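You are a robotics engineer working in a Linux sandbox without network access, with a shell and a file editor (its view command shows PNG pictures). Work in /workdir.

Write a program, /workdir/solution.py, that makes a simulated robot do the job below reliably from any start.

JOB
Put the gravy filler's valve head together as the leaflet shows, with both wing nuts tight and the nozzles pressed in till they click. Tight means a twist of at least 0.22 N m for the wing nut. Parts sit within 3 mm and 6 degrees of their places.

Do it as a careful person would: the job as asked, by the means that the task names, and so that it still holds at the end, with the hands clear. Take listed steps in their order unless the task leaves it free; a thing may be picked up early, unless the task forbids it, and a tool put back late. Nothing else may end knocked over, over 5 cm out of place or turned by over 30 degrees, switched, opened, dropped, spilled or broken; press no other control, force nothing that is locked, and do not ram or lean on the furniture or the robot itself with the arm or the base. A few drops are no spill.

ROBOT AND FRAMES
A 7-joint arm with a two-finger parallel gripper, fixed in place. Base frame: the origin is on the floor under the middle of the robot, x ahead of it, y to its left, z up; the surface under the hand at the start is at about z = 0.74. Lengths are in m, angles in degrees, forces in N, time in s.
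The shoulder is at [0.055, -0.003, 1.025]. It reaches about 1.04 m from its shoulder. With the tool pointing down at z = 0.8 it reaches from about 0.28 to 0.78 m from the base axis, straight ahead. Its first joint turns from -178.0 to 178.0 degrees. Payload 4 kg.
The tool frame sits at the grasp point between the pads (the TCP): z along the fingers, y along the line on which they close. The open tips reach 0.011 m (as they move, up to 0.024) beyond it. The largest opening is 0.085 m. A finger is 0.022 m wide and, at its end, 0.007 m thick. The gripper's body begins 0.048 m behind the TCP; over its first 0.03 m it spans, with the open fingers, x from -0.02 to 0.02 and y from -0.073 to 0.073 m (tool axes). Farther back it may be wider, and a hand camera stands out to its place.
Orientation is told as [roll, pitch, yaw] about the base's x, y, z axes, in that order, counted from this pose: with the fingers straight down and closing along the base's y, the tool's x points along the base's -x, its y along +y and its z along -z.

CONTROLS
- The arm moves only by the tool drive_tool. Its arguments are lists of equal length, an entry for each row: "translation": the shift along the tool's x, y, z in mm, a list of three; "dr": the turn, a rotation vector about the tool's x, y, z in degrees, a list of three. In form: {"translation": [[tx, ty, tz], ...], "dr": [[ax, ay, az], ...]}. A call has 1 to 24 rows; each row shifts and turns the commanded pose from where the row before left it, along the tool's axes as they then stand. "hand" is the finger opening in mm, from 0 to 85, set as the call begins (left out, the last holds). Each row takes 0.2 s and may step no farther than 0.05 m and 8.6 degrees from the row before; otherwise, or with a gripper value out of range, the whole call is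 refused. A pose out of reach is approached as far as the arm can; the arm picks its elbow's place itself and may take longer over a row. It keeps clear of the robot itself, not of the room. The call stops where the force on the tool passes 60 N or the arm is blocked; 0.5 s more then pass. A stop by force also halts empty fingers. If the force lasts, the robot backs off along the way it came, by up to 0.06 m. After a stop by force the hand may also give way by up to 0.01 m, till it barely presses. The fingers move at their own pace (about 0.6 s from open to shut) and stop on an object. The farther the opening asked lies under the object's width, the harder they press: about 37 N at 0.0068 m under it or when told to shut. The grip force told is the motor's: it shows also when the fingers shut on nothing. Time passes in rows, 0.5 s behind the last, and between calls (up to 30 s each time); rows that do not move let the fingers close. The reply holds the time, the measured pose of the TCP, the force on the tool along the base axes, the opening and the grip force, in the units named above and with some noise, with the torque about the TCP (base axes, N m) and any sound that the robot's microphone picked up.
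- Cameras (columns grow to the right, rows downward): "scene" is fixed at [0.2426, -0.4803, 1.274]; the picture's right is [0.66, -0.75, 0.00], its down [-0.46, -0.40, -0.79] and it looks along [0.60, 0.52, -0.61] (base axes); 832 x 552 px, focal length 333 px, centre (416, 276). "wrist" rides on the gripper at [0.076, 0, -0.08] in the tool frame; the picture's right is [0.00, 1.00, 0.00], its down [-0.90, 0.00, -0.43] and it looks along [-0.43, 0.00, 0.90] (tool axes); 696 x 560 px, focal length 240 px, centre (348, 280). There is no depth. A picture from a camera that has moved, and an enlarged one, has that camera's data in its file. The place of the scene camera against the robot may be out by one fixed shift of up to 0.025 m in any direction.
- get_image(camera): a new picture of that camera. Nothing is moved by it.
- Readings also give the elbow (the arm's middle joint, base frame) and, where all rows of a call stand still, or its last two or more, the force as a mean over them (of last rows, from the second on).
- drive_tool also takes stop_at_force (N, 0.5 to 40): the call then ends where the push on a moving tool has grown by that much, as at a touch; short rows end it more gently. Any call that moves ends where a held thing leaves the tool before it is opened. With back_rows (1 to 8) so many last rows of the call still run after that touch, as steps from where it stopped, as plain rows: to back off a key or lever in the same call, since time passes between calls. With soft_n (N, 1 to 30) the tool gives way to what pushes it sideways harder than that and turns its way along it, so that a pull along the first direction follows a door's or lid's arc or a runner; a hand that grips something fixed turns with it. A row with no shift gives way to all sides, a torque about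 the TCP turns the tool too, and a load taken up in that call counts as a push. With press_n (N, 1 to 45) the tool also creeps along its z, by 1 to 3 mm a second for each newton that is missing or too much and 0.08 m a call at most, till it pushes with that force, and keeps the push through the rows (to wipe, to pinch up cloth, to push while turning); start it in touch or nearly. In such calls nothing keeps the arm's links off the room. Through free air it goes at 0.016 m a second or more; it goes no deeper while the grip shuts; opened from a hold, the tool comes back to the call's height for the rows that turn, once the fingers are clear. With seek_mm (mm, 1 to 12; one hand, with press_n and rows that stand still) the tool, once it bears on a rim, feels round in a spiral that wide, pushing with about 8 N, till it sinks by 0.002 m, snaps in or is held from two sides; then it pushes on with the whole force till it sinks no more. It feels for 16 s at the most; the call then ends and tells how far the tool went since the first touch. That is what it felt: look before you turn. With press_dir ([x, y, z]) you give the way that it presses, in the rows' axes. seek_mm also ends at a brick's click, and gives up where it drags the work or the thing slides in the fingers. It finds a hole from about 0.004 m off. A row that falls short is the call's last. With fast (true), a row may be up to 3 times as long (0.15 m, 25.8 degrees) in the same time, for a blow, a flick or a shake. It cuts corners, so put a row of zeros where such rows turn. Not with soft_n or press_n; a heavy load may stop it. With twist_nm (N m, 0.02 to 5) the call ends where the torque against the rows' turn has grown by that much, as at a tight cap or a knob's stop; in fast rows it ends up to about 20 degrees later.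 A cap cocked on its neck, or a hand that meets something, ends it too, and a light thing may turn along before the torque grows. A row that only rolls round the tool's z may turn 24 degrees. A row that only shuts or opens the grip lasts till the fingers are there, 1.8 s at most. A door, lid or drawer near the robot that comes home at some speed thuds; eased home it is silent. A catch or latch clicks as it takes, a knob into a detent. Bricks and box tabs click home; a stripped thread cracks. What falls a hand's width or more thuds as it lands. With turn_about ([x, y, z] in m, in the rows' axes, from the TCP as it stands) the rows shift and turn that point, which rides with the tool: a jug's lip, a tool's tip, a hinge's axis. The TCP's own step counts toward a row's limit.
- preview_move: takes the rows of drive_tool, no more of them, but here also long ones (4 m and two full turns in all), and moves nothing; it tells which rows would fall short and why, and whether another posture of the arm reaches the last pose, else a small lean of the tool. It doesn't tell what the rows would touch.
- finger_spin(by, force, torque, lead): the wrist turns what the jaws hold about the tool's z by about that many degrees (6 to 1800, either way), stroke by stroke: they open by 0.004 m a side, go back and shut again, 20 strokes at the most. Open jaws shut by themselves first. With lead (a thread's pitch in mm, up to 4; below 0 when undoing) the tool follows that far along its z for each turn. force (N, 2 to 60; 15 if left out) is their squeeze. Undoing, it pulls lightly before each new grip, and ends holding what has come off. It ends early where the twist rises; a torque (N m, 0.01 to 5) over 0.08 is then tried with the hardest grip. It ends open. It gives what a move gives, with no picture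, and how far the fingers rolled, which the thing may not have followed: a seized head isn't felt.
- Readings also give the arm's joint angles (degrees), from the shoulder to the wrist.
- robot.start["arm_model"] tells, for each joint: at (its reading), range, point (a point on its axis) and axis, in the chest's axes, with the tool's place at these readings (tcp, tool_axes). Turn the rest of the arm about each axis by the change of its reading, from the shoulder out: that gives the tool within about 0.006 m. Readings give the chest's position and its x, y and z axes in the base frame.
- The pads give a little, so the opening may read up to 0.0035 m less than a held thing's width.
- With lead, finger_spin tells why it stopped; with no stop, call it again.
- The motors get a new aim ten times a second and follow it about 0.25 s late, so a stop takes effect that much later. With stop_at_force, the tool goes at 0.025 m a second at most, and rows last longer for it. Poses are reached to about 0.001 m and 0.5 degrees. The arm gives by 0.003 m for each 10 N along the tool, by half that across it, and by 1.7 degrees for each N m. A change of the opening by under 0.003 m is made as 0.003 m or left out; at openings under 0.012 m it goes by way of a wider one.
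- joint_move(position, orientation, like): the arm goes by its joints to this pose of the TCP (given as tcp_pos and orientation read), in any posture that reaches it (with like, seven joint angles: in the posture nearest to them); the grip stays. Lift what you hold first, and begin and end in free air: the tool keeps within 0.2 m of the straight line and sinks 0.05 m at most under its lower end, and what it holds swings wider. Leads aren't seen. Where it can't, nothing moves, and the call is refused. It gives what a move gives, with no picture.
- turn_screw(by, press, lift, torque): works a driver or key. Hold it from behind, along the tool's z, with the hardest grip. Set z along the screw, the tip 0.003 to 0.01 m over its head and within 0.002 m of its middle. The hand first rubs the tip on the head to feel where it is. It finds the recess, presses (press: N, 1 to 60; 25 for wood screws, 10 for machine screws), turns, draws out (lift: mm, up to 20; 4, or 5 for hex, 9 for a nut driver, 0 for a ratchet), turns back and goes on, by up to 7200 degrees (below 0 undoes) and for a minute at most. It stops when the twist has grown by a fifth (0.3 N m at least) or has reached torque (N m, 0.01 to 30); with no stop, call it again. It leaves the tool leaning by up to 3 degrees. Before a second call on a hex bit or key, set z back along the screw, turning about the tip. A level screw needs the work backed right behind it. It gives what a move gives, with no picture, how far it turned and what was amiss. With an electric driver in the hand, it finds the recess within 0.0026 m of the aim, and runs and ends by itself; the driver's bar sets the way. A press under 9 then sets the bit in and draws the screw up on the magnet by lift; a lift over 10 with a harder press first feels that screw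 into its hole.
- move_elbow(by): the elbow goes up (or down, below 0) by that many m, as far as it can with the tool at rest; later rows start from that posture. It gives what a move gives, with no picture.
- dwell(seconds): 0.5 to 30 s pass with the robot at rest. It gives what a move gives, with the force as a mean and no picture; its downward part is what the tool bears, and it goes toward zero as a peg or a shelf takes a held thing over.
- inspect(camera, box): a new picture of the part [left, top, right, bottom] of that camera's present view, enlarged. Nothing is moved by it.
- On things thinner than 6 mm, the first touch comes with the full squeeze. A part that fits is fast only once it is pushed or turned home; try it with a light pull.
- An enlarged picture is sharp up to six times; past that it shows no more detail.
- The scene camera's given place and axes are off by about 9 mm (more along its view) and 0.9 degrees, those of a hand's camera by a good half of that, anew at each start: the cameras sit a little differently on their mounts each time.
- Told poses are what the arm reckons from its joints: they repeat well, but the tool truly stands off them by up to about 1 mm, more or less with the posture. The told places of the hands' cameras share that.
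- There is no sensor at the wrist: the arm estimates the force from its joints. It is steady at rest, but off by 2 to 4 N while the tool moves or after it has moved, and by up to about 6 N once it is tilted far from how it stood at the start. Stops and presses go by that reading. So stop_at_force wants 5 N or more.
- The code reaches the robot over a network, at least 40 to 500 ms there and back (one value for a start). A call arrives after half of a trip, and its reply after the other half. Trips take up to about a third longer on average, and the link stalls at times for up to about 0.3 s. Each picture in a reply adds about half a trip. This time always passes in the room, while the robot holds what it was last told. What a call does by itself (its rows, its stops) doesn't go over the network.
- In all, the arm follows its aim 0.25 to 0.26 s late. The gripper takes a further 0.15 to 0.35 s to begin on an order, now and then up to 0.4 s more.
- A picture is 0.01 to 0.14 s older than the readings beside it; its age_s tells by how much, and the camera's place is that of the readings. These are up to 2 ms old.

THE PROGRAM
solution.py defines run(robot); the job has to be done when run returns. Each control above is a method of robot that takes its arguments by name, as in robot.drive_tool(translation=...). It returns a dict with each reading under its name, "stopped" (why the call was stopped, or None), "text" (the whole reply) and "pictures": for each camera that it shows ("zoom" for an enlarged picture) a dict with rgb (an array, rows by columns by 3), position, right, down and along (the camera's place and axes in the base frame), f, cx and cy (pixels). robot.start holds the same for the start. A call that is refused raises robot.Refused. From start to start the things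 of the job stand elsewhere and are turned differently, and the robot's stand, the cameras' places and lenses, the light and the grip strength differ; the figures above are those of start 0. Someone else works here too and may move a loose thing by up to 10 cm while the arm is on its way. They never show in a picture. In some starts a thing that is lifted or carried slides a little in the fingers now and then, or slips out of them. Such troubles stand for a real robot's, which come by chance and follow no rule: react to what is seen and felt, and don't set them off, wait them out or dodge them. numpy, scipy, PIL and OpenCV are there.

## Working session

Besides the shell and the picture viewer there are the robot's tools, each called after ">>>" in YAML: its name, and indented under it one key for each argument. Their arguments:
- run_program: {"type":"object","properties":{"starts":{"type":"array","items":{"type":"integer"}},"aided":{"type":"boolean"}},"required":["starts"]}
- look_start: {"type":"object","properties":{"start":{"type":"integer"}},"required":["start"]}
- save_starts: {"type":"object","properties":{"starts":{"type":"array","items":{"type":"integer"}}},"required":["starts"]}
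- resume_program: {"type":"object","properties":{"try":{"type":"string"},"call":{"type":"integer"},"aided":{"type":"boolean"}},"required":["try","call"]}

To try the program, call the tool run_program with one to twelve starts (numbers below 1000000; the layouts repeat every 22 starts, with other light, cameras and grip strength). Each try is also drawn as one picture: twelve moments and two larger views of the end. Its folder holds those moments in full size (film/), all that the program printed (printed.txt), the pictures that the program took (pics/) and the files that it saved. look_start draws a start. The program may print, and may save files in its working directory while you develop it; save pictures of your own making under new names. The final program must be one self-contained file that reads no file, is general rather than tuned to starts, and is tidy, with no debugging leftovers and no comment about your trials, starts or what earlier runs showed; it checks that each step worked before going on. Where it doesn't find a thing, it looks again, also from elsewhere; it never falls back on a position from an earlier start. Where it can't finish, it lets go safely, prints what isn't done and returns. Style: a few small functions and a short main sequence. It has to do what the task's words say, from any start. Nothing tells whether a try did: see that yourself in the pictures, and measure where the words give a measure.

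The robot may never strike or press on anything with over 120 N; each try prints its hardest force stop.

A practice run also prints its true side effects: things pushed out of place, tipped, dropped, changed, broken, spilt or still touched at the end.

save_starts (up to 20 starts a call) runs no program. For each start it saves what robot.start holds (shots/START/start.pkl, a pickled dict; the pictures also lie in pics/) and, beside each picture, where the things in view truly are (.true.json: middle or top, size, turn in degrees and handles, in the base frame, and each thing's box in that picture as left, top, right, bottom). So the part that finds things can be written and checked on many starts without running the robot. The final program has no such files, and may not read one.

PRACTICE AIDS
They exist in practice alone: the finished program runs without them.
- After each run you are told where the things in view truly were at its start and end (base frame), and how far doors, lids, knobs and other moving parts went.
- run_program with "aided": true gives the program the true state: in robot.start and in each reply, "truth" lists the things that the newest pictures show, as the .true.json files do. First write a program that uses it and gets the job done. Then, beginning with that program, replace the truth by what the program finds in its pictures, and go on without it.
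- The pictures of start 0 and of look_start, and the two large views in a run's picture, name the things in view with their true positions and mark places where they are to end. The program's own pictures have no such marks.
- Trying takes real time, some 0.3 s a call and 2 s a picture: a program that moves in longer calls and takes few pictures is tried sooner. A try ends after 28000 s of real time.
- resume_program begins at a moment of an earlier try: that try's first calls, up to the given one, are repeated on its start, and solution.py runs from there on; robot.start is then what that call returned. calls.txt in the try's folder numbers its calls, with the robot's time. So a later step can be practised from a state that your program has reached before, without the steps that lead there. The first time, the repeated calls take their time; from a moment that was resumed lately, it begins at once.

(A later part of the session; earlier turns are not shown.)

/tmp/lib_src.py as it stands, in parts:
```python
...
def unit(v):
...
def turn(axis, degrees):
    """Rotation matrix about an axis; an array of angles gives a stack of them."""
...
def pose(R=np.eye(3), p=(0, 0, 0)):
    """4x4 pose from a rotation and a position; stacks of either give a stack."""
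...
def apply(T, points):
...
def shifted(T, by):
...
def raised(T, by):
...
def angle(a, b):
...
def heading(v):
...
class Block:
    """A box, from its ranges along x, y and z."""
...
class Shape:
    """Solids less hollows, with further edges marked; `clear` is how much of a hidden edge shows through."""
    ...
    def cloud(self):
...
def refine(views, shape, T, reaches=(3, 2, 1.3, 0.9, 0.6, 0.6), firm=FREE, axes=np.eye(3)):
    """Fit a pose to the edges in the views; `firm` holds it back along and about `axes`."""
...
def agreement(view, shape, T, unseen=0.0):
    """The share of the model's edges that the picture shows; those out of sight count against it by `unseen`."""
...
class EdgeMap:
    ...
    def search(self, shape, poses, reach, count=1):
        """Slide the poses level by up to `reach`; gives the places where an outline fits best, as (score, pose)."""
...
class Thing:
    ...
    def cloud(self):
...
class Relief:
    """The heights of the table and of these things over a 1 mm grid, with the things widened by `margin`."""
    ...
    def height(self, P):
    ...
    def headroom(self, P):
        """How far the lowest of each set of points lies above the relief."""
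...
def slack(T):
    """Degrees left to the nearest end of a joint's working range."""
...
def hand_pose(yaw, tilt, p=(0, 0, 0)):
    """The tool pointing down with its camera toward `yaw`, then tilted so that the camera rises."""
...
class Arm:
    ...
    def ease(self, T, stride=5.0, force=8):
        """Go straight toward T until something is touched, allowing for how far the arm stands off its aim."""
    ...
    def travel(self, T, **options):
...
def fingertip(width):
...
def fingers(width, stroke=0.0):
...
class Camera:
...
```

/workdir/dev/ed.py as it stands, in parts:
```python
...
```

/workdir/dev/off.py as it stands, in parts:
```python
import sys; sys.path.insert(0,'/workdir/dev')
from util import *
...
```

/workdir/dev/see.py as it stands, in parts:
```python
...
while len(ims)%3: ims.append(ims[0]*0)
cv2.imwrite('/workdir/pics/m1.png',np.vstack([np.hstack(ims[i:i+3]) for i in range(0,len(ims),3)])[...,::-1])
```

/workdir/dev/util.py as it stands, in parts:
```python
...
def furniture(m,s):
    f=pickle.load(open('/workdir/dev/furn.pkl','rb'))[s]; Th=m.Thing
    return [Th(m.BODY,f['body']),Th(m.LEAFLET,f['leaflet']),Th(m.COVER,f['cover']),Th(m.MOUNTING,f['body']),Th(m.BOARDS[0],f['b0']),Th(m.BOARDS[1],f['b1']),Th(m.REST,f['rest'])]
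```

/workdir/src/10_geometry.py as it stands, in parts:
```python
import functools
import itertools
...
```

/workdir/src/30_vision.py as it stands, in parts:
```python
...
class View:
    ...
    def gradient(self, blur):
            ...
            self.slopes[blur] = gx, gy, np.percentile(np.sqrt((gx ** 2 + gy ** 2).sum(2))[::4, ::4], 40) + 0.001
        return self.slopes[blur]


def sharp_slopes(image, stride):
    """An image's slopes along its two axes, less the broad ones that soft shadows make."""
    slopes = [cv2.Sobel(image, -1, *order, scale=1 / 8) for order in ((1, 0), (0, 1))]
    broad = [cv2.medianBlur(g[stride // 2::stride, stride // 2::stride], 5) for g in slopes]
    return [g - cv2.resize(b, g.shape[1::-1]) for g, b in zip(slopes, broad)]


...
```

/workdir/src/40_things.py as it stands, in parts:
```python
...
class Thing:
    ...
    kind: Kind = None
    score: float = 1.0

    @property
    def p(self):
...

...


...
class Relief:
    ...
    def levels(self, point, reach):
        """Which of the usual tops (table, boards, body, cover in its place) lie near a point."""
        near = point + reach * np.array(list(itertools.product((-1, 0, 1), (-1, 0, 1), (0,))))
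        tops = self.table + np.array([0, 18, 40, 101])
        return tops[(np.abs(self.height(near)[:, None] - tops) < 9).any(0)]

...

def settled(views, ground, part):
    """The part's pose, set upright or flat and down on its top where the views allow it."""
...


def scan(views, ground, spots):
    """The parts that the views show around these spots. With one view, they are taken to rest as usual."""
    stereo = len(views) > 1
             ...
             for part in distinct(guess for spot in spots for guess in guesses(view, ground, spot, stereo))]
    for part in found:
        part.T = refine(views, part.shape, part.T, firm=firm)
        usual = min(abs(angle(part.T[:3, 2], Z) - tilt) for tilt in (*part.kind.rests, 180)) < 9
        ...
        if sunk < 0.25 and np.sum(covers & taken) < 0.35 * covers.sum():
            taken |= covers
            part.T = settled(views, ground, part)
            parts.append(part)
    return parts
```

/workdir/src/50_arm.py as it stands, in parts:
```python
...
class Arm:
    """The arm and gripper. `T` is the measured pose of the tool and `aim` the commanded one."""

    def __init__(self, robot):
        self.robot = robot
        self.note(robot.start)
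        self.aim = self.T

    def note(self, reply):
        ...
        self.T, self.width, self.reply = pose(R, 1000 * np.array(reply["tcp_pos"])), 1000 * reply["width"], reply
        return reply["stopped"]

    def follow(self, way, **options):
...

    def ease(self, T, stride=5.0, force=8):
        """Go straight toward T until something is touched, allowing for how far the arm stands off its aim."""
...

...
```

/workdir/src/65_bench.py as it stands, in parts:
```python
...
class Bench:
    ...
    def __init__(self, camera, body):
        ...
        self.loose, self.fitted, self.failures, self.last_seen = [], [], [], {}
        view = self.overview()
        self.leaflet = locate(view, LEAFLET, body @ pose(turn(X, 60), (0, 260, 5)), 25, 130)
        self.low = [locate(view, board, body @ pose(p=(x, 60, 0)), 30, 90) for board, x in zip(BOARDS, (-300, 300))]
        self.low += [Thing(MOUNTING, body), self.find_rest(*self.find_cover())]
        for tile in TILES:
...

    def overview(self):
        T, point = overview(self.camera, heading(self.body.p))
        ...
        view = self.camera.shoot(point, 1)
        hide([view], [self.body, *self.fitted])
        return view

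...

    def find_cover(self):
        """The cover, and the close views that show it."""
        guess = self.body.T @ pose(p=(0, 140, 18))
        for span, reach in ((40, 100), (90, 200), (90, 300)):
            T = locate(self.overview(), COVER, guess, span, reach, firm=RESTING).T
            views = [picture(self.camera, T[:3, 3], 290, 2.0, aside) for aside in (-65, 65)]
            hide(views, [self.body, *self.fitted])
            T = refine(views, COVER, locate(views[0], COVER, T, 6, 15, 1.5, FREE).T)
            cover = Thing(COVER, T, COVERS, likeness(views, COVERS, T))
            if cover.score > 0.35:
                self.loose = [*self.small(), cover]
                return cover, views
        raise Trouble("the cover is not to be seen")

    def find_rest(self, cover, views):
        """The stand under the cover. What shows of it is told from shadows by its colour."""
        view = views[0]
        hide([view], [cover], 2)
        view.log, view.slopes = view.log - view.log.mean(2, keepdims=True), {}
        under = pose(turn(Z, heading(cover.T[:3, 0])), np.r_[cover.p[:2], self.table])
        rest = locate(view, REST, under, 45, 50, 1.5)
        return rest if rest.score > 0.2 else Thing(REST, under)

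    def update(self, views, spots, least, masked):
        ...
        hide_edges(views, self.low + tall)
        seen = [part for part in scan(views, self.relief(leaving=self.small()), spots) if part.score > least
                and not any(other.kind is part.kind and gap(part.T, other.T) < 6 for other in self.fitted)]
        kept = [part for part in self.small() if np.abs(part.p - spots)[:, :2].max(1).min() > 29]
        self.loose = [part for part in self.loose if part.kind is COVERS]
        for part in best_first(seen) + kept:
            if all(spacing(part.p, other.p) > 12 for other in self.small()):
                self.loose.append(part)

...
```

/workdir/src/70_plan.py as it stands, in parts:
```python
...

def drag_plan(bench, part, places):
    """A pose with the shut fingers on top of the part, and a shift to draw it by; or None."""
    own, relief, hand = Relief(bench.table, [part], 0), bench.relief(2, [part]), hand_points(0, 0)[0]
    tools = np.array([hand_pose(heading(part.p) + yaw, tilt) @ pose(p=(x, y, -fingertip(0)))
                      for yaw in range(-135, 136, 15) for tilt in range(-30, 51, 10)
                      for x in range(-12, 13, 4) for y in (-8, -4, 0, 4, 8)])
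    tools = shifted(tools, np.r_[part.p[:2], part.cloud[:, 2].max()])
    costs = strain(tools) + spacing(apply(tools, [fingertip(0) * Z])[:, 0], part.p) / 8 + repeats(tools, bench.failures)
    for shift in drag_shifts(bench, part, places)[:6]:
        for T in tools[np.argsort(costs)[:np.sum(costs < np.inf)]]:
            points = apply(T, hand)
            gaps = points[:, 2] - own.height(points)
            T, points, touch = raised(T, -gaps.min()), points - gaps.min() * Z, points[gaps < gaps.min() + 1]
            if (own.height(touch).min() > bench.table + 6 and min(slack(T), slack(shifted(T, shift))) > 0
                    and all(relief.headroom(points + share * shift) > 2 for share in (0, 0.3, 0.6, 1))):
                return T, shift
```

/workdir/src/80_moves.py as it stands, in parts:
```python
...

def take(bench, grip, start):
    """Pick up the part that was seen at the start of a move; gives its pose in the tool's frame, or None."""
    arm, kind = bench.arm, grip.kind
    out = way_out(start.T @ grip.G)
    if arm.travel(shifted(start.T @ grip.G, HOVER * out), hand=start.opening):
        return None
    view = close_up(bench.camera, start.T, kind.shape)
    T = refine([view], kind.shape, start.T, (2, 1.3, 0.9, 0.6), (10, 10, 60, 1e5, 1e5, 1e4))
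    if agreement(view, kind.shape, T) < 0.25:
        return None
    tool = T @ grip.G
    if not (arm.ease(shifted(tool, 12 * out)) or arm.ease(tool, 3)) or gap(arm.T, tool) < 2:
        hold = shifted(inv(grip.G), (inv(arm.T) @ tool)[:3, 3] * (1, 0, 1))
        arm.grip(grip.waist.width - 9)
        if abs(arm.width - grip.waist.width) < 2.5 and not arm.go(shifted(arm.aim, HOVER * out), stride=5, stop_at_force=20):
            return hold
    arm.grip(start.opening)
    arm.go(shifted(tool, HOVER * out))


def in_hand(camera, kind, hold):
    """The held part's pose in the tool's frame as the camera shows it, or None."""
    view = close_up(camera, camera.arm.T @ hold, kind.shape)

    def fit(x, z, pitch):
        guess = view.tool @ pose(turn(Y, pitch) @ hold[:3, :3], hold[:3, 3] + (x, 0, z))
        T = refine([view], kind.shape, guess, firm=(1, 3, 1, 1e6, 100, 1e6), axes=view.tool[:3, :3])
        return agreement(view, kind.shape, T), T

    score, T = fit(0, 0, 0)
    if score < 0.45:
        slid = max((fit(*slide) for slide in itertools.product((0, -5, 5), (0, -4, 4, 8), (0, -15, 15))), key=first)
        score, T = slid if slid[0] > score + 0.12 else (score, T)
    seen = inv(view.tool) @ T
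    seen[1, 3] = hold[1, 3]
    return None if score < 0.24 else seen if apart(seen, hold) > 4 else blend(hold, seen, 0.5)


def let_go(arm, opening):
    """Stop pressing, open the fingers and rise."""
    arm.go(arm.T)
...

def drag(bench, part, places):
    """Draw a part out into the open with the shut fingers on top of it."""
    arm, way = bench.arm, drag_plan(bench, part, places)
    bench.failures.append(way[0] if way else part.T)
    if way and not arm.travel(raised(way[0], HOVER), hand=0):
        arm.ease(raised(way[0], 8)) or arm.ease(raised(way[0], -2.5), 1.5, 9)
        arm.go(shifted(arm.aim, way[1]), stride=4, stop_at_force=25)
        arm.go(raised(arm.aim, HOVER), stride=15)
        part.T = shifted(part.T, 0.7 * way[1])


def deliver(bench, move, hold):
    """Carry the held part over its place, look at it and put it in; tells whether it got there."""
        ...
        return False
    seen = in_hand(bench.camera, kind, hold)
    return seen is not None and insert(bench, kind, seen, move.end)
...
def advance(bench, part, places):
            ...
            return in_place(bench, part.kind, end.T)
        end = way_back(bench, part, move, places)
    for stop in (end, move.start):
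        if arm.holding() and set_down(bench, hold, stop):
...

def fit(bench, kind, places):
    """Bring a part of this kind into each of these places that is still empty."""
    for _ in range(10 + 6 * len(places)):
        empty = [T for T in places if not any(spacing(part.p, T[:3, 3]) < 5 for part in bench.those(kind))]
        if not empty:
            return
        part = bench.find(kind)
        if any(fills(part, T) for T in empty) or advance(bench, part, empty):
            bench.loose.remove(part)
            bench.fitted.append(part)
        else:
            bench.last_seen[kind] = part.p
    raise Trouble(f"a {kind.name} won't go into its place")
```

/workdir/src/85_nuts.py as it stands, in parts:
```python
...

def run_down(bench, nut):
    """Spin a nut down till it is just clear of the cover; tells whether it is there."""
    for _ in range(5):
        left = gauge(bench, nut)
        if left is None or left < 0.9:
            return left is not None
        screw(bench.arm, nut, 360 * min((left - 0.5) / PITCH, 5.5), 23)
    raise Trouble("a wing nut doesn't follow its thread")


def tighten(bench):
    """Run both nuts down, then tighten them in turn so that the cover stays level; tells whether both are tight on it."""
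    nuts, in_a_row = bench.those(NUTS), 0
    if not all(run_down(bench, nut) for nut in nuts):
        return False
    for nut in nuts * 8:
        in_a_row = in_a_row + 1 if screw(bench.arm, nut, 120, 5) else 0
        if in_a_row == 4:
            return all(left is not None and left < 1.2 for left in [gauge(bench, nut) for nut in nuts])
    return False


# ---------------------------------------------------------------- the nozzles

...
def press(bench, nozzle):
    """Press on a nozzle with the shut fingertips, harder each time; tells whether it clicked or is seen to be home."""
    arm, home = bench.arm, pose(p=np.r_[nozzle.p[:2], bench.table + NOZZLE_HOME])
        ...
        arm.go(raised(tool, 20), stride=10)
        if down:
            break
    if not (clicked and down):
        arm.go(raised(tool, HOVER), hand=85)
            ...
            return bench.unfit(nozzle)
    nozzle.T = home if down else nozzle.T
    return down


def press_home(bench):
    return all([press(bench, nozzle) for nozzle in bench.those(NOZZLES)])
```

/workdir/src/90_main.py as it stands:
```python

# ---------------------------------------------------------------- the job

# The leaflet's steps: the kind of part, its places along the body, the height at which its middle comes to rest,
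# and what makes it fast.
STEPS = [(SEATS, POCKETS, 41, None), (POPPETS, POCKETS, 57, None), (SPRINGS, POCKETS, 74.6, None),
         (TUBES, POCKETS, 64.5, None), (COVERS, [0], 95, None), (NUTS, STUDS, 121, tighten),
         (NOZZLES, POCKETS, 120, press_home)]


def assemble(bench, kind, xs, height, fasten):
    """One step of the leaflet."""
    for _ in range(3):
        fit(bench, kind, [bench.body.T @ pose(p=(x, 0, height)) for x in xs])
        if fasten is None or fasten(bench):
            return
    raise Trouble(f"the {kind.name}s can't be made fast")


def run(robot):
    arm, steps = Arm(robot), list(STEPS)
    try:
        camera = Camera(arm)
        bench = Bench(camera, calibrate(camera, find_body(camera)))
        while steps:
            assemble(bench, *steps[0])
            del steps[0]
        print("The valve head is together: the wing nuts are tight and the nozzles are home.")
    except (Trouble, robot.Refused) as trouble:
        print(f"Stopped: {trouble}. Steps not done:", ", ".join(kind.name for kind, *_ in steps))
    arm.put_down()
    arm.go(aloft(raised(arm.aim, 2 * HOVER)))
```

```bash
cd /workdir; cp -r src src_023; python - <<'EOF'
exec(open('dev/ed.py').read())
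# nuts
cut('src/85_nuts.py','def run_down','# ---------------------------------------------------------------- the nozzles','''def run_down(bench, nut):
    """Spin a nut well onto its stud, but not down to the cover, which it would lever up; tells whether it is there."""
    for _ in range(5):
        left = gauge(bench, nut)
        if left is None or left < 4.2:
            return left is not None
        screw(bench.arm, nut, 360 * min((left - 2) / PITCH, 4), 23)
    raise Trouble("a wing nut doesn't follow its thread")


def tighten(bench, nuts):
    """Run both nuts down, then tighten them in turn so that the cover stays level; tells whether both are tight on it."""
    in_a_row = 0
    if not all(run_down(bench, nut) for nut in nuts):
        return False
    for nut in nuts * 12:
        in_a_row = in_a_row + 1 if screw(bench.arm, nut, 240, 5) else 0
        if in_a_row == 4:
            return all(left is not None and left < 2.2 for left in [gauge(bench, nut) for nut in nuts])
    return False


''')
sub('src/85_nuts.py','''def press_home(bench):
    return all([press(bench, nozzle) for nozzle in bench.those(NOZZLES)])''','''def press_home(bench, nozzles):
    return all([press(bench, nozzle) for nozzle in nozzles])''')
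# polish for non-round parts
sub('src/40_things.py','''def settled(views''','''def polished(views, kind, T):
    """The best of the fits that begin at T and at T rocked about each of its axes."""
    starts = [T, *(T @ pose(turn(axis, degrees)) for axis in (X, Y, Z) for degrees in (-15, 15))]
    return max((refine(views, kind.shape, start) for start in starts), key=lambda T: likeness(views, kind, T))


def settled(views''')
sub('src/40_things.py','''            taken |= covers
''','''            taken |= covers
            if stereo and not part.kind.round:
                part.T = polished(views, part.kind, part.T)
''')
sub('src/40_things.py','''"""Which of the usual tops (table, boards, body, cover in its place) lie near a point."""''','''"""Which of the usual tops (table, boards, body, valves, cover in its place) lie near a point."""''')
sub('src/40_things.py','np.array([0, 18, 40, 101])','np.array([0, 18, 40, 57, 101])')
cut('src/65_bench.py','    def find_cover','    def find_rest','''    def find_cover(self):
        """The cover, and the close views that show it. It is sought near its stand, on the body, and farther off."""
        for y, z, span, reach in ((140, 18, 40, 100), (0, 100, 15, 40), (140, 18, 90, 200), (140, 18, 90, 300)):
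            masks = [self.body, *self.fitted] if y else []
            T = locate(self.overview(masks), COVER, self.body.T @ pose(p=(0, y, z)), span, reach, firm=RESTING).T
            views = [picture(self.camera, T[:3, 3], 290, 2.0, aside) for aside in (-65, 65)]
            hide(views, masks)
            T = polished(views, COVERS, locate(views[0], COVER, T, 6, 15, 1.5, FREE).T)
            cover = Thing(COVER, T, COVERS, likeness(views, COVERS, T))
            if cover.score > 0.35:
                self.loose = [*self.small(), cover]
                return cover, views
        raise Trouble("the cover is not to be seen")

''')
sub('src/65_bench.py','''    def overview(self):''','''    def overview(self, masks):''')
sub('src/65_bench.py','''        hide([view], [self.body, *self.fitted])
        return view''','''        hide([view], masks)
        return view''')
sub('src/65_bench.py','view = self.overview()','view = self.overview([self.body])')
sub('src/65_bench.py','rest = locate(view, REST, under, 45, 50, 1.5)','rest = locate(view, REST, under, 45, 100, 1.5)')
EOF
ls runs/023_start36/pics | head -30 | tr '\n' ' '; sed -n '30,45p' runs/023_start36/trace.txt | cut -c1-60; ls runs/023_start31/pics | grep -E "^47|^48"
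```

```text
000_scene.json 000_scene.png 000_wrist.json 000_wrist.png 005_zoom.json 005_zoom.png 009_zoom.json 009_zoom.png 013_zoom.json 013_zoom.png 018_zoom.json 018_zoom.png 022_zoom.json 022_zoom.png 027_zoom.json 027_zoom.png 031_zoom.json 031_zoom.png 036_zoom.json 036_zoom.png 040_zoom.json 040_zoom.png 044_zoom.json 044_zoom.png 048_zoom.json 048_zoom.png 052_zoom.json 052_zoom.png 055_zoom.json 055_zoom.png 30 w85 t62 dwell {'seconds': 0.8} p[449.2, 208.1, 946.6] o[-
31 w87 inspect {'camera': 'wrist', 'box': [382.23, 110.09, 6
32 w93 t66 drive_tool {'translation': 7, 'hand': 85} p[466.7
33 w95 t68 dwell {'seconds': 0.8} p[466.9, 42.4, 1125.9] o[-
34 w97 inspect {'camera': 'wrist', 'box': [0.0, 0.0, 696.0, 
35 w100 t70 drive_tool {'translation': 2, 'hand': 85} p[466.
36 w101 t71 dwell {'seconds': 0.8} p[466.9, 42.4, 1125.9] o[
37 w104 inspect {'camera': 'wrist', 'box': [0.0, 0.0, 696.0,
38 w107 t75 drive_tool {'translation': 7, 'hand': 85} p[564.
39 w108 t76 dwell {'seconds': 0.8} p[564.3, -33.7, 937.0] o[
40 w111 inspect {'camera': 'wrist', 'box': [143.09, 96.27, 4
41 w113 t79 drive_tool {'translation': 4, 'hand': 85} p[557.
42 w114 t80 dwell {'seconds': 0.8} p[557.5, 94.8, 936.2] o[0
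43 w116 inspect {'camera': 'wrist', 'box': [256.86, 96.0, 55
44 w121 t84 drive_tool {'translation': 13, 'hand': 85} p[326
45 w123 t86 dwell {'seconds': 0.8} p[326.9, 475.2, 1025.0] o
471_zoom.json
471_zoom.png
480_zoom.json
480_zoom.png
487_zoom.json
487_zoom.png
```

```bash
cd /workdir; cat >> dev/off.py <<'EOF'
import re
def shots(run,b):
    "call number -> function giving the View"
    d='/workdir/runs/'+run; L=open(d+'/trace.txt').read().splitlines(); fs=sorted(glob.glob(d+'/pics/*_zoom.json'),key=lambda f:int(os.path.basename(f).split('_')[0])); out={}; w=85
    calls=[]
    for l in L:
        x=re.search(r'\] w([\d.]+) g',l)
        if x: w=float(x.group(1))
        if ' inspect ' in l: calls.append((int(l.split()[0]),w))
    def get(f,w):
        p=json.load(open(f)); p['rgb']=cv2.imread(f[:-5]+'.png')[...,::-1].copy(); return b.camera.view(p,w)
    return {n:(lambda f=f,w=w:get(f,w)) for (n,w),f in zip(calls,fs)}
def first_state(run): return run+'/'+min((os.path.basename(f)[:-4] for f in glob.glob(f'/workdir/runs/{run}/state*.pkl')),key=lambda s:int(s[5:]))
EOF
cat > /tmp/a.py <<'EOF'
import sys; sys.path.insert(0,'/workdir/dev')
from off import *
F=pickle.load(open('/workdir/dev/furn.pkl','rb')); ims=[]
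for s in (36,34,46,30,31,39,26,29,44,42):
    run=f'023_start{s}'; b=state(first_state(run)); S=shots(run,b); ks=sorted(S)[1:]
    k=[n for n in ks if n>33][:4] if s!=34 else None
    L=open(f'/workdir/runs/{run}/trace.txt').read().splitlines()
    wide=[n for n in ks if '[0.0, 0.0, 696' in L[n-1]]; n=[x for x in wide if x>30][1]; i=ks.index(n); q=iter(ks[i:i+3])
    m.picture=lambda *a:S[next(q)](); 
    def ov(masks): v=S[next(q)](); hide([v],masks); return v
    b.overview=ov; t=time.time(); c,v=b.find_cover(); t1=time.time()-t; r=b.find_rest(c,v); B=inv(b.body.T)
    print(s,s%22,'cover',(B@c.T)[:3,3].round(1),round(angle(c.T[:3,2],Z),1),round(c.score,2),f'{t1:.0f}s','rest',(B@r.T)[:2,3].round(),round(heading((B@r.T)[:3,0])%180),round(r.score,2),f'{time.time()-t-t1:.0f}s')
    ims.append(draw(v[0],[(REST,r.T,(255,0,0)),(COVER,c.T,(0,255,0))]))
mont(ims,'/workdir/pics/m1.png',4,0.55)
EOF
OMP_NUM_THREADS=1 python /tmp/a.py
```

```text
36 14 cover [15.7 74.9 13.4] 17.8 0.61 1s rest [ 22. 150.] 22 0.39 0s
34 12 cover [  0.4 125.2  18.7] 1.2 0.74 1s rest [10. 31.] 0 0.22 0s
46 2 cover [ -0.3 124.9  18.6] 0.4 0.73 1s rest [17. 31.] 180 0.25 0s
30 8 cover [ -8.4 124.8  18.3] 0.2 0.72 1s rest [-86.  31.] 1 0.23 0s
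31 9 cover [ 16.6 137.2  18.7] 0.7 0.71 1s rest [-79. 235.] 3 0.21 0s
39 17 cover [ 24.2 117.3  18.3] 0.2 0.74 1s rest [41. 31.] 0 0.23 0s
26 4 cover [ 20.2 126.3  17.7] 0.1 0.72 1s rest [ 20. 126.] 1 1.0 0s
29 7 cover [ 16.7 114.6  18.5] 0.2 0.73 1s rest [ 17. 115.] 166 1.0 0s
44 0 cover [-12.8 151.3  18.2] 0.5 0.75 1s rest [  1. 124.] 180 0.54 0s
42 20 cover [  0.  124.9  18.5] 0.2 0.71 1s rest [  0. 125.] 180 1.0 0s
```

View /workdir/pics/m1.png

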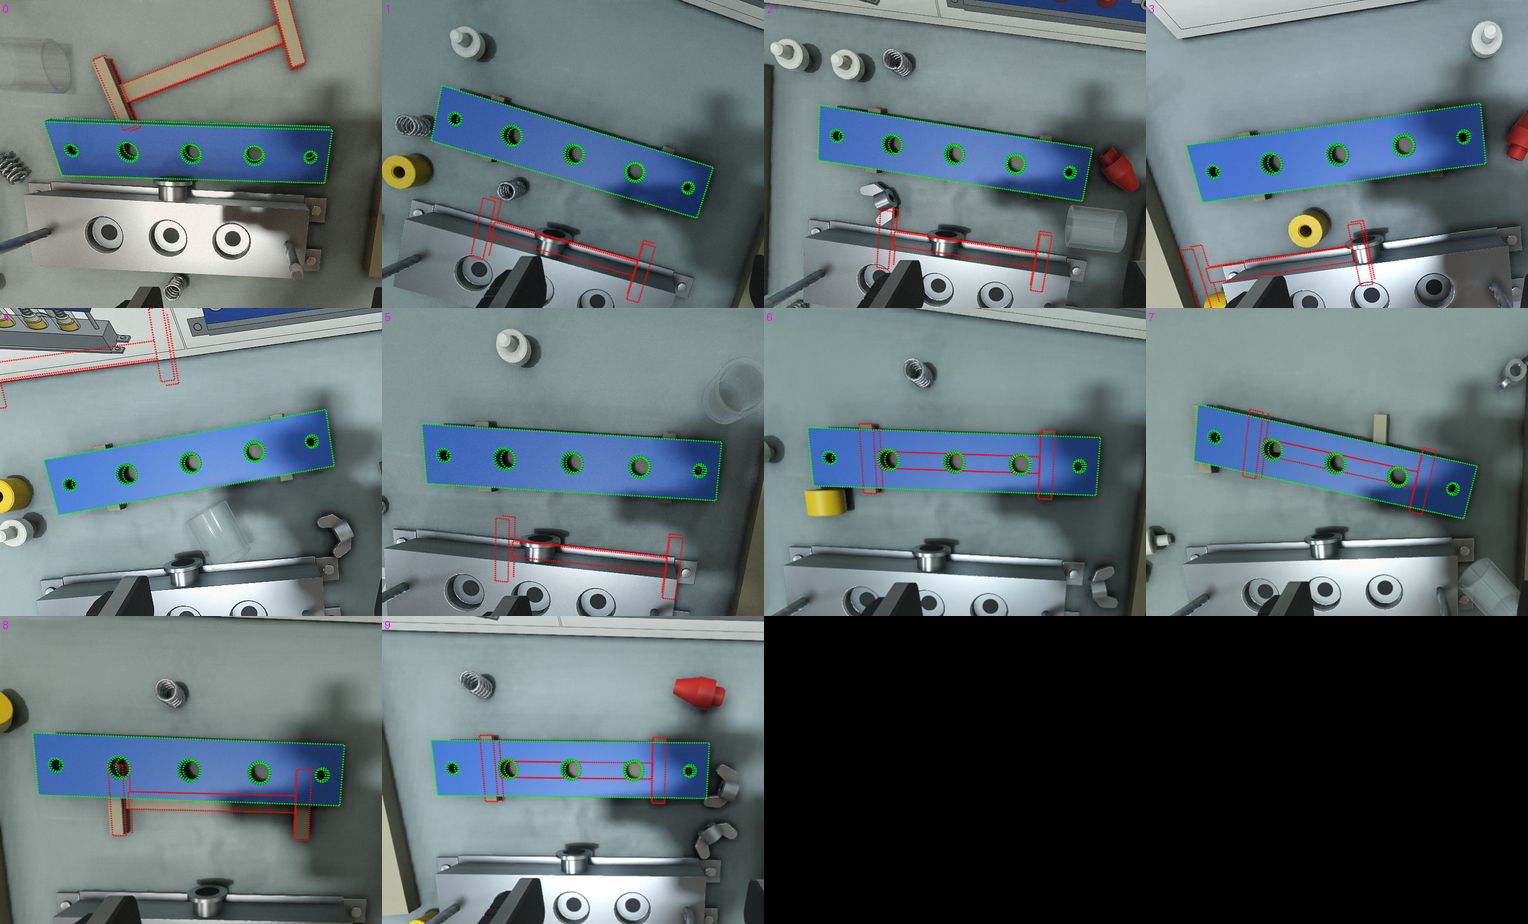

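```bash
cd /workdir; python - <<'EOF'
exec(open('dev/ed.py').read())
sub('src/65_bench.py','''        hide([view], [cover], 2)''','''        hide([view], [cover, self.leaflet, *self.low], 2)''')
sub('src/65_bench.py','''        self.low += [Thing(MOUNTING, body), self.find_rest(*self.find_cover())]''','''        self.low.append(Thing(MOUNTING, body))
        self.low.append(self.find_rest(*self.find_cover()))''')
sub('src/65_bench.py','rest.score > 0.2 else','rest.score > 0.27 else')
cut('src/70_plan.py','def drag_plan',None,'''def drag_plan(bench, part, places):
    """A pose with the shut fingers behind the part, or else on top of it, and their way from there; or None."""
    own, relief, hand = Relief(bench.table, [part], 2), bench.relief(2, [part]), hand_points(0, 0)[0]
    top, options, best = part.cloud[:, 2].max(), [], (np.inf, None)
    tools = np.array([hand_pose(heading(part.p) + yaw, tilt, np.r_[part.p[:2], top]) @ pose(p=-fingertip(0) * Z)
                      for yaw in range(-135, 136, 15) for tilt in range(-30, 51, 10)])
    for rank, shift in enumerate(drag_shifts(bench, part, places)[:6]):
        ahead, side = unit(shift), unit(np.cross(Z, shift))
        for back, aside in itertools.product(range(0, 41, 8), (0, -7, 7)):
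            poses = shifted(tools, aside * side - back * ahead)
            costs = strain(poses) + repeats(poses, bench.failures) + 0.3 * rank + abs(aside) / 20
            options += [(cost, T, shift, ahead, side) for cost, T in zip(costs, poses) if cost < np.inf]
    for cost, T, shift, ahead, side in sorted(options, key=first):
        if cost >= best[0]:
            break
        points = apply(T, hand)
        lane = points[np.abs((points - part.p) @ side) < 3]
        if len(lane):
            tip, over = lane[lane[:, 2].argmin()], points[own.height(points) > bench.table]
            way = shift + max((part.p - tip) @ ahead - 14, 0) * ahead
            free = min(relief.headroom(points + share * way) for share in np.linspace(0, 1, 6)) - 3
            drop = min(free, own.headroom(over) + 3 if len(over) else free)
            bite = top - tip[2] + drop
            T, cost = raised(T, -drop), cost + max(14 - bite, 0) / 3
            if bite > 2 and cost < best[0] and (tip - part.p) @ ahead < 2 and min(slack(T), slack(shifted(T, way))) > 0:
                best = cost, (T, way)
    return best[1]
''')
cut('src/80_moves.py','def drag(','def deliver','''def drag(bench, part, places):
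    """Push or draw a part out into the open with the shut fingers."""
    arm, way = bench.arm, drag_plan(bench, part, places)
    bench.failures.append(way[0] if way else part.T)
    if way and not arm.travel(raised(way[0], HOVER), hand=0):
        arm.ease(raised(way[0], 25)) or arm.ease(way[0], 2, 9)
        arm.go(shifted(arm.aim, way[1]), stride=4, stop_at_force=25)
        arm.go(raised(arm.aim, HOVER), stride=15)
        part.T = shifted(part.T, 0.6 * way[1])


''')
EOF
cat > /tmp/b.py <<'EOF'
import sys; sys.path.insert(0,'/workdir/dev')
from off import *
ims=[]
for s,c,kind in ((31,938,NOZZLES),(26,699,NUTS),(39,268,POPPETS),(30,892,NOZZLES),(34,517,NUTS),(36,535,COVERS)):
    run=f'023_start{s}'; st=sorted(int(os.path.basename(f)[5:-4]) for f in glob.glob(f'/workdir/runs/{run}/state*.pkl'))
    b=state(f'{run}/state{min(x for x in st if x>c)}'); b.failures=[]; S=shots(run,b); v=S[c]()
    l=[l for l in open(f'/workdir/runs/{run}/log.txt') if l.startswith(f'c{c} FIND')][0]; p=np.array(eval(re.search(r'\[.*?\]',l).group(0)))
    part=min((q for q in b.loose if q.kind is kind),key=lambda q:spacing(q.p,p)); part.T=shifted(part.T,p-part.p)
    k,xs,h,_=[x for x in STEPS if x[0] is kind][0]; t=time.time()
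    w=drag_plan(b,part,[b.body.T@pose(p=(x,0,h)) for x in xs])
    if w is None: print(s,None); continue
    T,way=w; tip=apply(T,fingertip(0)*Z); print(s,'tip',(tip-part.p).round(),'h',round(tip[2]-b.table),'tilt',round(angle(-T[:3,2],Z)),'way',way.round(),f'{time.time()-t:.0f}s')
    H=Shape([Block(*x) for x in fingers(0)[:2]]); ims.append(draw(v,[(part.shape,part.T,(0,255,0)),(H,T,(255,0,0)),(H,shifted(T,way),(255,255,0))]))
mont(ims,'/workdir/pics/m1.png',3,0.7)
EOF
OMP_NUM_THREADS=1 python /tmp/b.py
```

```text
31 tip [30. 11.  3.] h 16 tilt 50 way [-48. -17.   0.] 5s
26 tip [23. 10. -1.] h 8 tilt 20 way [-42. -35.   0.] 5s
39 tip [-7.  1. 10.] h 22 tilt 0 way [ 7. 39.  0.] 8s
30 tip [30. 11.  5.] h 18 tilt 50 way [-48. -18.   0.] 4s
34 tip [-7. -1.  6.] h 18 tilt 30 way [  3. -20.   0.] 7s
36 tip [-4.  7.  4.] h 19 tilt 10 way [ 23. -39.   0.] 14s
```

View /workdir/pics/m1.png

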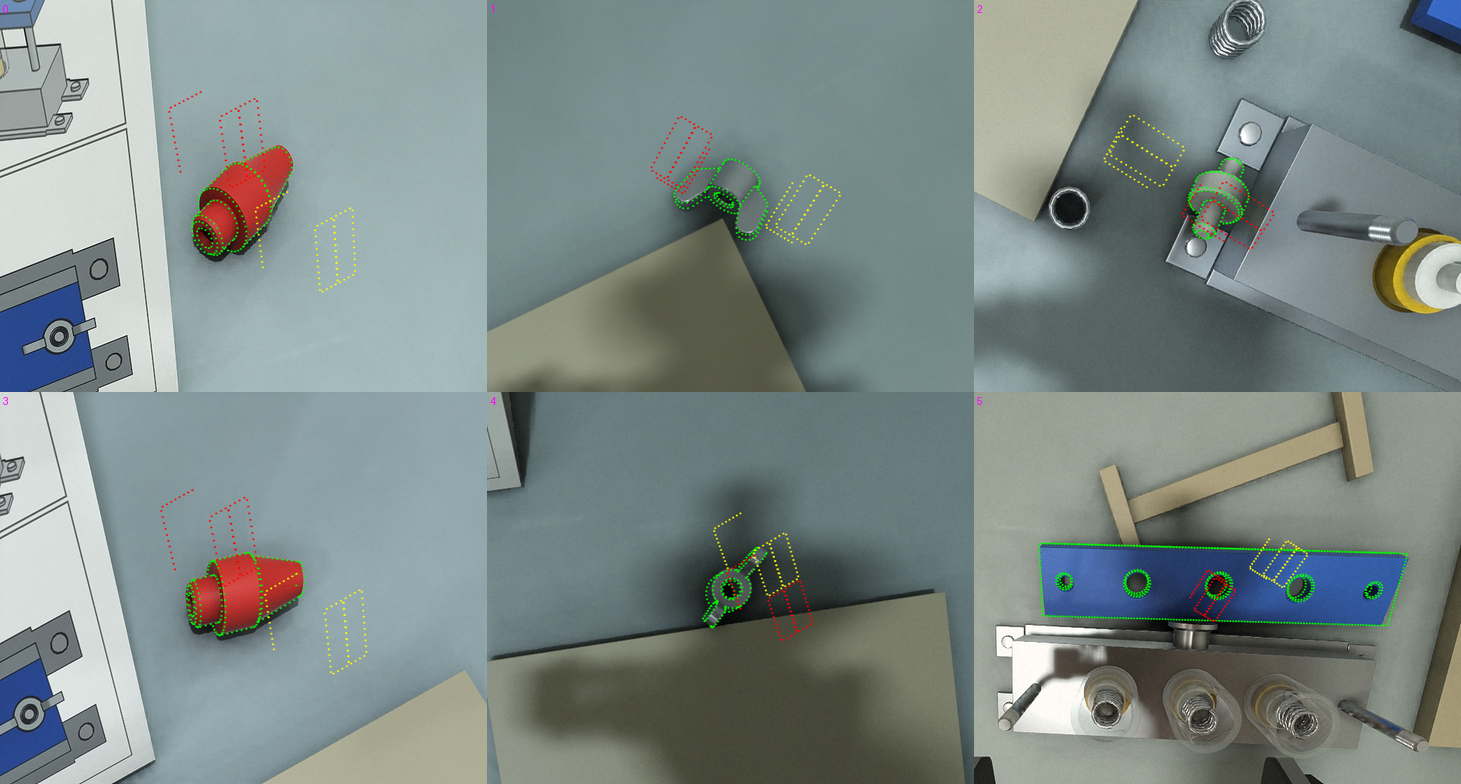

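```bash
cd /workdir; cat > /tmp/c.py <<'EOF'
import sys; sys.path.insert(0,'/workdir/dev')
from off import *
ims=[]
for s,c,st in ((31,478,465),(46,388,None)):
    run=f'023_start{s}'; sts=sorted(int(os.path.basename(f)[5:-4]) for f in glob.glob(f'/workdir/runs/{run}/state*.pkl'))
    b=state(f'{run}/state{max(x for x in sts if x<c)}'); S=shots(run,b); v=S[c]()
    places=[b.body.T@pose(p=(x,0,64.5)) for x in POCKETS]; tool=raised(v.tool,-HOVER); P=min(places,key=lambda T:gap(T,tool)); hold=inv(tool)@P; print(hold[:3,3])
    R=[]
    for x,z,p in itertools.product((0,-5,5,-10,10),(0,-4,4,8,12),(0,-15,15)):
        g=v.tool@pose(turn(Y,p)@hold[:3,:3],hold[:3,3]+(x,0,z)); T=refine([v],TUBE,g,firm=(1,3,1,1e6,100,1e6),axes=v.tool[:3,:3]); seen=inv(v.tool)@T
        R.append((agreement(v,TUBE,T),(seen-hold)[:3,3].round(1),round(Rotation.from_matrix(seen[:3,:3]@hold[:3,:3].T).as_rotvec(degrees=True)[1]),(x,z,p),T))
    R.sort(key=lambda r:-r[0])
    for r in R[:6]: print(r[:4])
    ims+=[v.rgb,draw(v,[(TUBE,R[0][4])])]
mont(ims,'/workdir/pics/m1.png',2,0.8)
EOF
OMP_NUM_THREADS=1 python /tmp/c.py
```

```text
[ 1.54 -0.6  26.62]
(0.3114034637395216, array([-4.8,  0. ,  4.3]), 13, (-5, 4, 15))
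(0.3016436726032872, array([-10.3,   0.2,  11.9]), -14, (-10, 12, -15))
(0.2925150621357391, array([-9.5,  0.2,  8.5]), 12, (-10, 8, 15))
(0.29227764297409325, array([-10. ,   0.1,   8. ]), -18, (-10, 8, -15))
(0.2884664088636807, array([ 0., -0.,  8.]), 14, (0, 8, 15))
(0.2826278225638275, array([-5.1, -0. ,  7.9]), 3, (-5, 8, 0))
[ 0.93  0.8  19.09]
(0.45621841748567427, array([ 4.2, -0.7,  3.6]), -2, (5, 4, 0))
(0.33754412189144906, array([ 5.2, -0.4,  0.1]), 0, (5, 0, 0))
(0.32203678833631166, array([ 0.3, -0.3,  8.2]), -12, (0, 8, -15))
(0.30829185129333, array([ 0.1, -0.1, 11.9]), -3, (0, 12, 0))
(0.3012734051705205, array([10. , -0.1, -4. ]), 0, (10, -4, 0))
(0.29914325381547785, array([ 9.7, -0.4, -0.2]), 13, (10, 0, 15))
```

View /workdir/pics/m1.png

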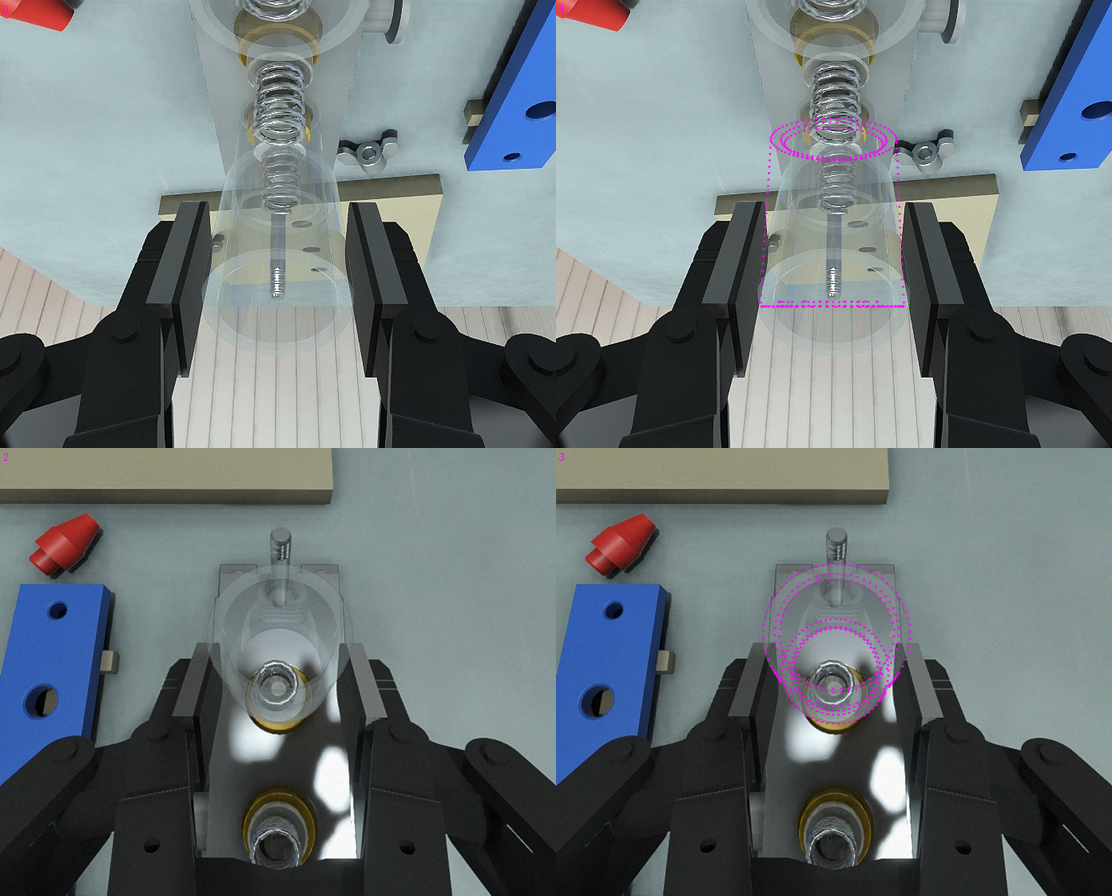

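```bash
cd /workdir; python - <<'EOF'
exec(open('dev/ed.py').read())
sub('src/30_vision.py','''        return self.slopes[blur]
''','''        return self.slopes[blur]

    def keep_shared(self, other):
        """Keep only the edges that another picture shows in the same pixels."""
        for blur in (1.0, 2.0):
            (*own, grain), (*others, _) = self.gradient(blur), other.gradient(blur)
            weaker = np.square(own).sum((0, 3)) < np.square(others).sum((0, 3))
            self.slopes[blur] = *np.where(weaker[..., None], own, others), grain
''')
cut('src/80_moves.py','def take(','def let_go','''def take(bench, grip, start):
    """Pick up the part that was seen at the start of a move; gives its pose in the tool's frame, or None."""
    arm, kind = bench.arm, grip.kind
    out = way_out(start.T @ grip.G)
    if arm.travel(shifted(start.T @ grip.G, HOVER * out), hand=start.opening):
        return None
    view = close_up(bench.camera, start.T, kind.shape)
    T = refine([view], kind.shape, start.T, (2, 1.3, 0.9, 0.6), (10, 10, 60, 1e5, 1e5, 1e4))
    if agreement(view, kind.shape, T) < 0.25:
        return None
    tool = T @ grip.G
    if not (arm.ease(shifted(tool, 12 * out)) or arm.ease(tool, 3, 8)) or gap(arm.T, tool) < 2:
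        hold = shifted(inv(grip.G), (inv(arm.T) @ tool)[:3, 3] * (1, 0, 1))
        arm.grip(grip.waist.width - 9)
        if abs(arm.width - grip.waist.width) < 2.5 and not arm.go(shifted(arm.aim, HOVER * out), stride=5, stop_at_force=20):
            if kind is not COVERS or carries_level(bench, hold):
                return hold
            arm.ease(tool, 3)
    arm.grip(start.opening)
    arm.go(shifted(tool, HOVER * out))


def carries_level(bench, hold):
    """Whether the cover is seen not to sag in the fingers, which would sweep the tubes off."""
    seen = in_hand(bench, COVERS, hold)
    return seen is not None and angle(seen[:3, 0], hold[:3, 0]) < 8


SURE = 0.45
SLIDES = list(itertools.product((0, -5, 5, -10, 10), (0, -4, 4, 8), (0, -13, 13, -26, 26)))   # along x and z, and in pitch


def in_hand(bench, kind, hold):
    """The held part's pose in the tool's frame as the camera shows it, or None.

    In doubt a second picture is taken before another background, to tell the part's edges from the rest."""
    arm, here = bench.arm, bench.arm.aim
    view = close_up(bench.camera, arm.T @ hold, kind.shape)

    def fit(x, z, pitch):
        guess = view.tool @ pose(turn(Y, pitch) @ hold[:3, :3], hold[:3, 3] + (x, 0, z))
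        T = refine([view], kind.shape, guess, firm=(1, 3, 1, 1e6, 100, 1e6), axes=view.tool[:3, :3])
        return agreement(view, kind.shape, T), T

    score, T = fit(0, 0, 0)
    if score < SURE:
        arm.go(raised(here, 30), shifted(here, polar(20, heading(bench.body.p) + 45, 30)))
        view.keep_shared(close_up(bench.camera, arm.T @ hold, kind.shape))
        arm.go(raised(here, 30), here)
        (score, T), slid = fit(0, 0, 0), max((fit(*slide) for slide in SLIDES), key=first)
        score, T = slid if slid[0] > score + 0.06 else (score, T)
    seen = inv(view.tool) @ T
    seen[1, 3] = hold[1, 3]
    return None if score < 0.2 or not arm.holding() else seen if apart(seen, hold) > 4 else blend(hold, seen, 0.5)


''')
sub('src/80_moves.py','seen = in_hand(bench.camera, kind, hold)','seen = in_hand(bench, kind, hold)')
sub('src/50_arm.py','def ease(self, T, stride=5.0, force=8):','def ease(self, T, stride=5.0, force=12):')
sub('src/50_arm.py','''    """The arm and gripper. `T` is the measured pose of the tool and `aim` the commanded one."""

    def __init__(self, robot):
        self.robot = robot
''','''    """The arm and gripper. `T` is the measured pose of the tool, `aim` the commanded one; `upset` tells of a mishap."""

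    def __init__(self, robot):
        self.robot, self.upset = robot, False
''')
sub('src/50_arm.py','''        return reply["stopped"]
''','''        self.upset |= bool(reply["stopped"]) and "asked" not in reply["stopped"]
        return reply["stopped"]
''')
sub('src/80_moves.py','''        end = way_back(bench, part, move, places)
''','''        arm.upset, end = True, way_back(bench, part, move, places)
''')
cut('src/80_moves.py','def fit(bench',None,'''def fit(bench, kind, places):
    """Find a part of this kind and bring it into one of these places, or nearer to it."""
    part = bench.find(kind)
    if any(fills(part, T) for T in places) or advance(bench, part, places):
        bench.loose.remove(part)
        bench.fitted.append(part)
    else:
        bench.last_seen[kind] = part.p


def review(bench):
    """After a mishap, look at the uppermost of the fitted parts, and count those that are gone as loose again."""
    for i, part in reversed(list(enumerate(bench.fitted))):
        if not part.fast and not any(later.kind is COVERS or spacing(later.p, part.p) < 5 for later in bench.fitted[i + 1:]):
            bench.arm.travel(hand_pose(heading(part.p), 0, np.r_[part.p[:2], CARRY]), hand=85)
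            if not in_place(bench, part.kind, part.T):
                bench.unfit(part)
    bench.arm.upset = False


def right_cover(bench):
    """If the cover has slid off its stand, lay it back while no tubes are in the hand's way."""
    for _ in range(4):
        cover = bench.find(COVERS)
        if cover.p[2] > bench.table + 15.5 or advance(bench, cover, [raised(bench.low[-1].T, 18)]):
            return
''')
sub('src/40_things.py','''    score: float = 1.0
''','''    score: float = 1.0
    fast: bool = False
''')
sub('src/40_things.py','''def scan(views, ground, spots):
    """The parts that the views show around these spots. With one view, they are taken to rest as usual."""''','''def scan(views, ground, spots, expected):
    """The parts that the views show around these spots, or as expected. With one view, they are taken to rest as usual."""''')
sub('src/40_things.py','''    for part in found:
        part.T = refine''','''    found += [Thing(part.shape, part.T, part.kind) for part in expected if stereo]
    for part in found:
        part.T = refine''')
cut('src/65_bench.py','        seen = [part for part in scan','        self.loose = [part for part in self.loose if part.kind is COVERS]','''        kept = [part for part in self.small() if np.abs(part.p - spots)[:, :2].max(1).min() > 29]
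        seen = scan(views, self.relief(leaving=self.small()), spots, [part for part in self.small() if part not in kept])
        seen = [part for part in seen if part.score > least
                and not any(other.kind is part.kind and gap(part.T, other.T) < 6 for other in self.fitted)]
''')
sub('src/85_nuts.py','''def tighten(bench, nuts):
    """Run both nuts down, then tighten them in turn so that the cover stays level; tells whether both are tight on it."""
    in_a_row = 0
    if not all(run_down(bench, nut) for nut in nuts):
        return False
    for nut in nuts * 12:
        in_a_row = in_a_row + 1 if screw(bench.arm, nut, 240, 5) else 0
        if in_a_row == 4:
            return all(left is not None and left < 2.2 for left in [gauge(bench, nut) for nut in nuts])
    return False
''','''def tighten(bench, nuts):
    """Run both nuts down, then turn them in turn, so that the cover stays level, till both are tight on it."""
    if all(run_down(bench, nut) for nut in nuts):
        in_a_row = 0
        for nut in nuts * 12:
            in_a_row = in_a_row + 1 if screw(bench.arm, nut, 240, 5) else 0
            if in_a_row == 4:
                break
        for nut in nuts:
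            left = gauge(bench, nut)
            nut.fast = in_a_row == 4 and left is not None and left < 2.2
''')
sub('src/85_nuts.py','''harder each time; tells whether it clicked or is seen to be home."""''','''harder each time, till it clicks or is seen to be home."""''')
sub('src/85_nuts.py','''    nozzle.T = home if down else nozzle.T
    return down
''','''    if down:
        nozzle.T, nozzle.fast = home, True
''')
sub('src/85_nuts.py','''    return all([press(bench, nozzle) for nozzle in nozzles])''','''    for nozzle in nozzles:
        if not nozzle.fast:
            press(bench, nozzle)''')
open('src/90_main.py','w').write('''

# ---------------------------------------------------------------- the job

@dataclass(frozen=True)
class Step:
    """A kind of part, its places along the body, the height at which its middle comes to rest, and what makes it fast."""
    kind: Kind
    xs: tuple
    height: float
    fasten: object = None

    def done(self, bench):
        return sum(part.fast or not self.fasten for part in bench.those(self.kind)) == len(self.xs)

    def vacant(self, bench):
        places = [bench.body.T @ pose(p=(x, 0, self.height)) for x in self.xs]
        return [T for T in places if not any(spacing(part.p, T[:3, 3]) < 5 for part in bench.those(self.kind))]


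LEAFLET_STEPS = [Step(SEATS, POCKETS, 41), Step(POPPETS, POCKETS, 57), Step(SPRINGS, POCKETS, 74.6),
                 Step(TUBES, POCKETS, 64.5), Step(COVERS, (0,), 95), Step(NUTS, STUDS, 121, tighten),
                 Step(NOZZLES, POCKETS, 120, press_home)]


def undone(bench):
    return [step for step in LEAFLET_STEPS if bench is None or not step.done(bench)]


def assemble(bench):
    """Work at the first of the leaflet's steps that isn't done, till there is none."""
    tries = collections.Counter()
    while steps := undone(bench):
        step, places = steps[0], steps[0].vacant(bench)
        tries[step, bool(places)] += 1
        if tries[step, bool(places)] > (30 if places else 4):
            raise Trouble(f"a {step.kind.name} won't go home")
        if places:
            fit(bench, step.kind, places)
        else:
            step.fasten(bench, bench.those(step.kind))
        if bench.arm.upset:
            review(bench)


def run(robot):
    arm, bench = Arm(robot), None
    try:
        camera = Camera(arm)
        bench = Bench(camera, calibrate(camera, find_body(camera)))
        right_cover(bench)
        assemble(bench)
        print("The valve head is together: the wing nuts are tight and the nozzles are home.")
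    except (Trouble, robot.Refused) as trouble:
        print(f"Stopped: {trouble}. Steps not done:", ", ".join(step.kind.name for step in undone(bench)))
    arm.put_down()
    arm.go(aloft(raised(arm.aim, 2 * HOVER)))
''')
sub('src/10_geometry.py','import functools','import collections\nimport functools')
EOF
grep -ho "stopped in row [0-9]*: [^;]*" runs/023_*/trace.txt | sed 's/row [0-9]*//' | sort | uniq -c; grep -h "seek_mm" runs/023_*/trace.txt | sed 's/.*\] //' | cut -c1-250 | sed 's/[0-9.]\+/N/g' | sort | uniq -c;  grep -h "press_n': [34]" runs/023_*/trace.txt | sed 's/.*\] //' | cut -c1-200 | sed 's/[0-9.]\+/N/g' | sort | uniq -c
```

```text
      8 stopped in : it sank and bears again, or is held from two sides
     94 stopped in : the force on the tool changed by as much as was asked
     11 stopped in : the held thing left the tool
     39 stopped in : the torque grew by the amount asked
      1 the tool went since the first touch: [-N, -N, -N]
      2 the tool went since the first touch: [-N, N, -N]
      8 | stopped in row N: it sank and bears again, or is held from two sides; the commanded pose is now the measured one
      4 
     19 heard: snap
```

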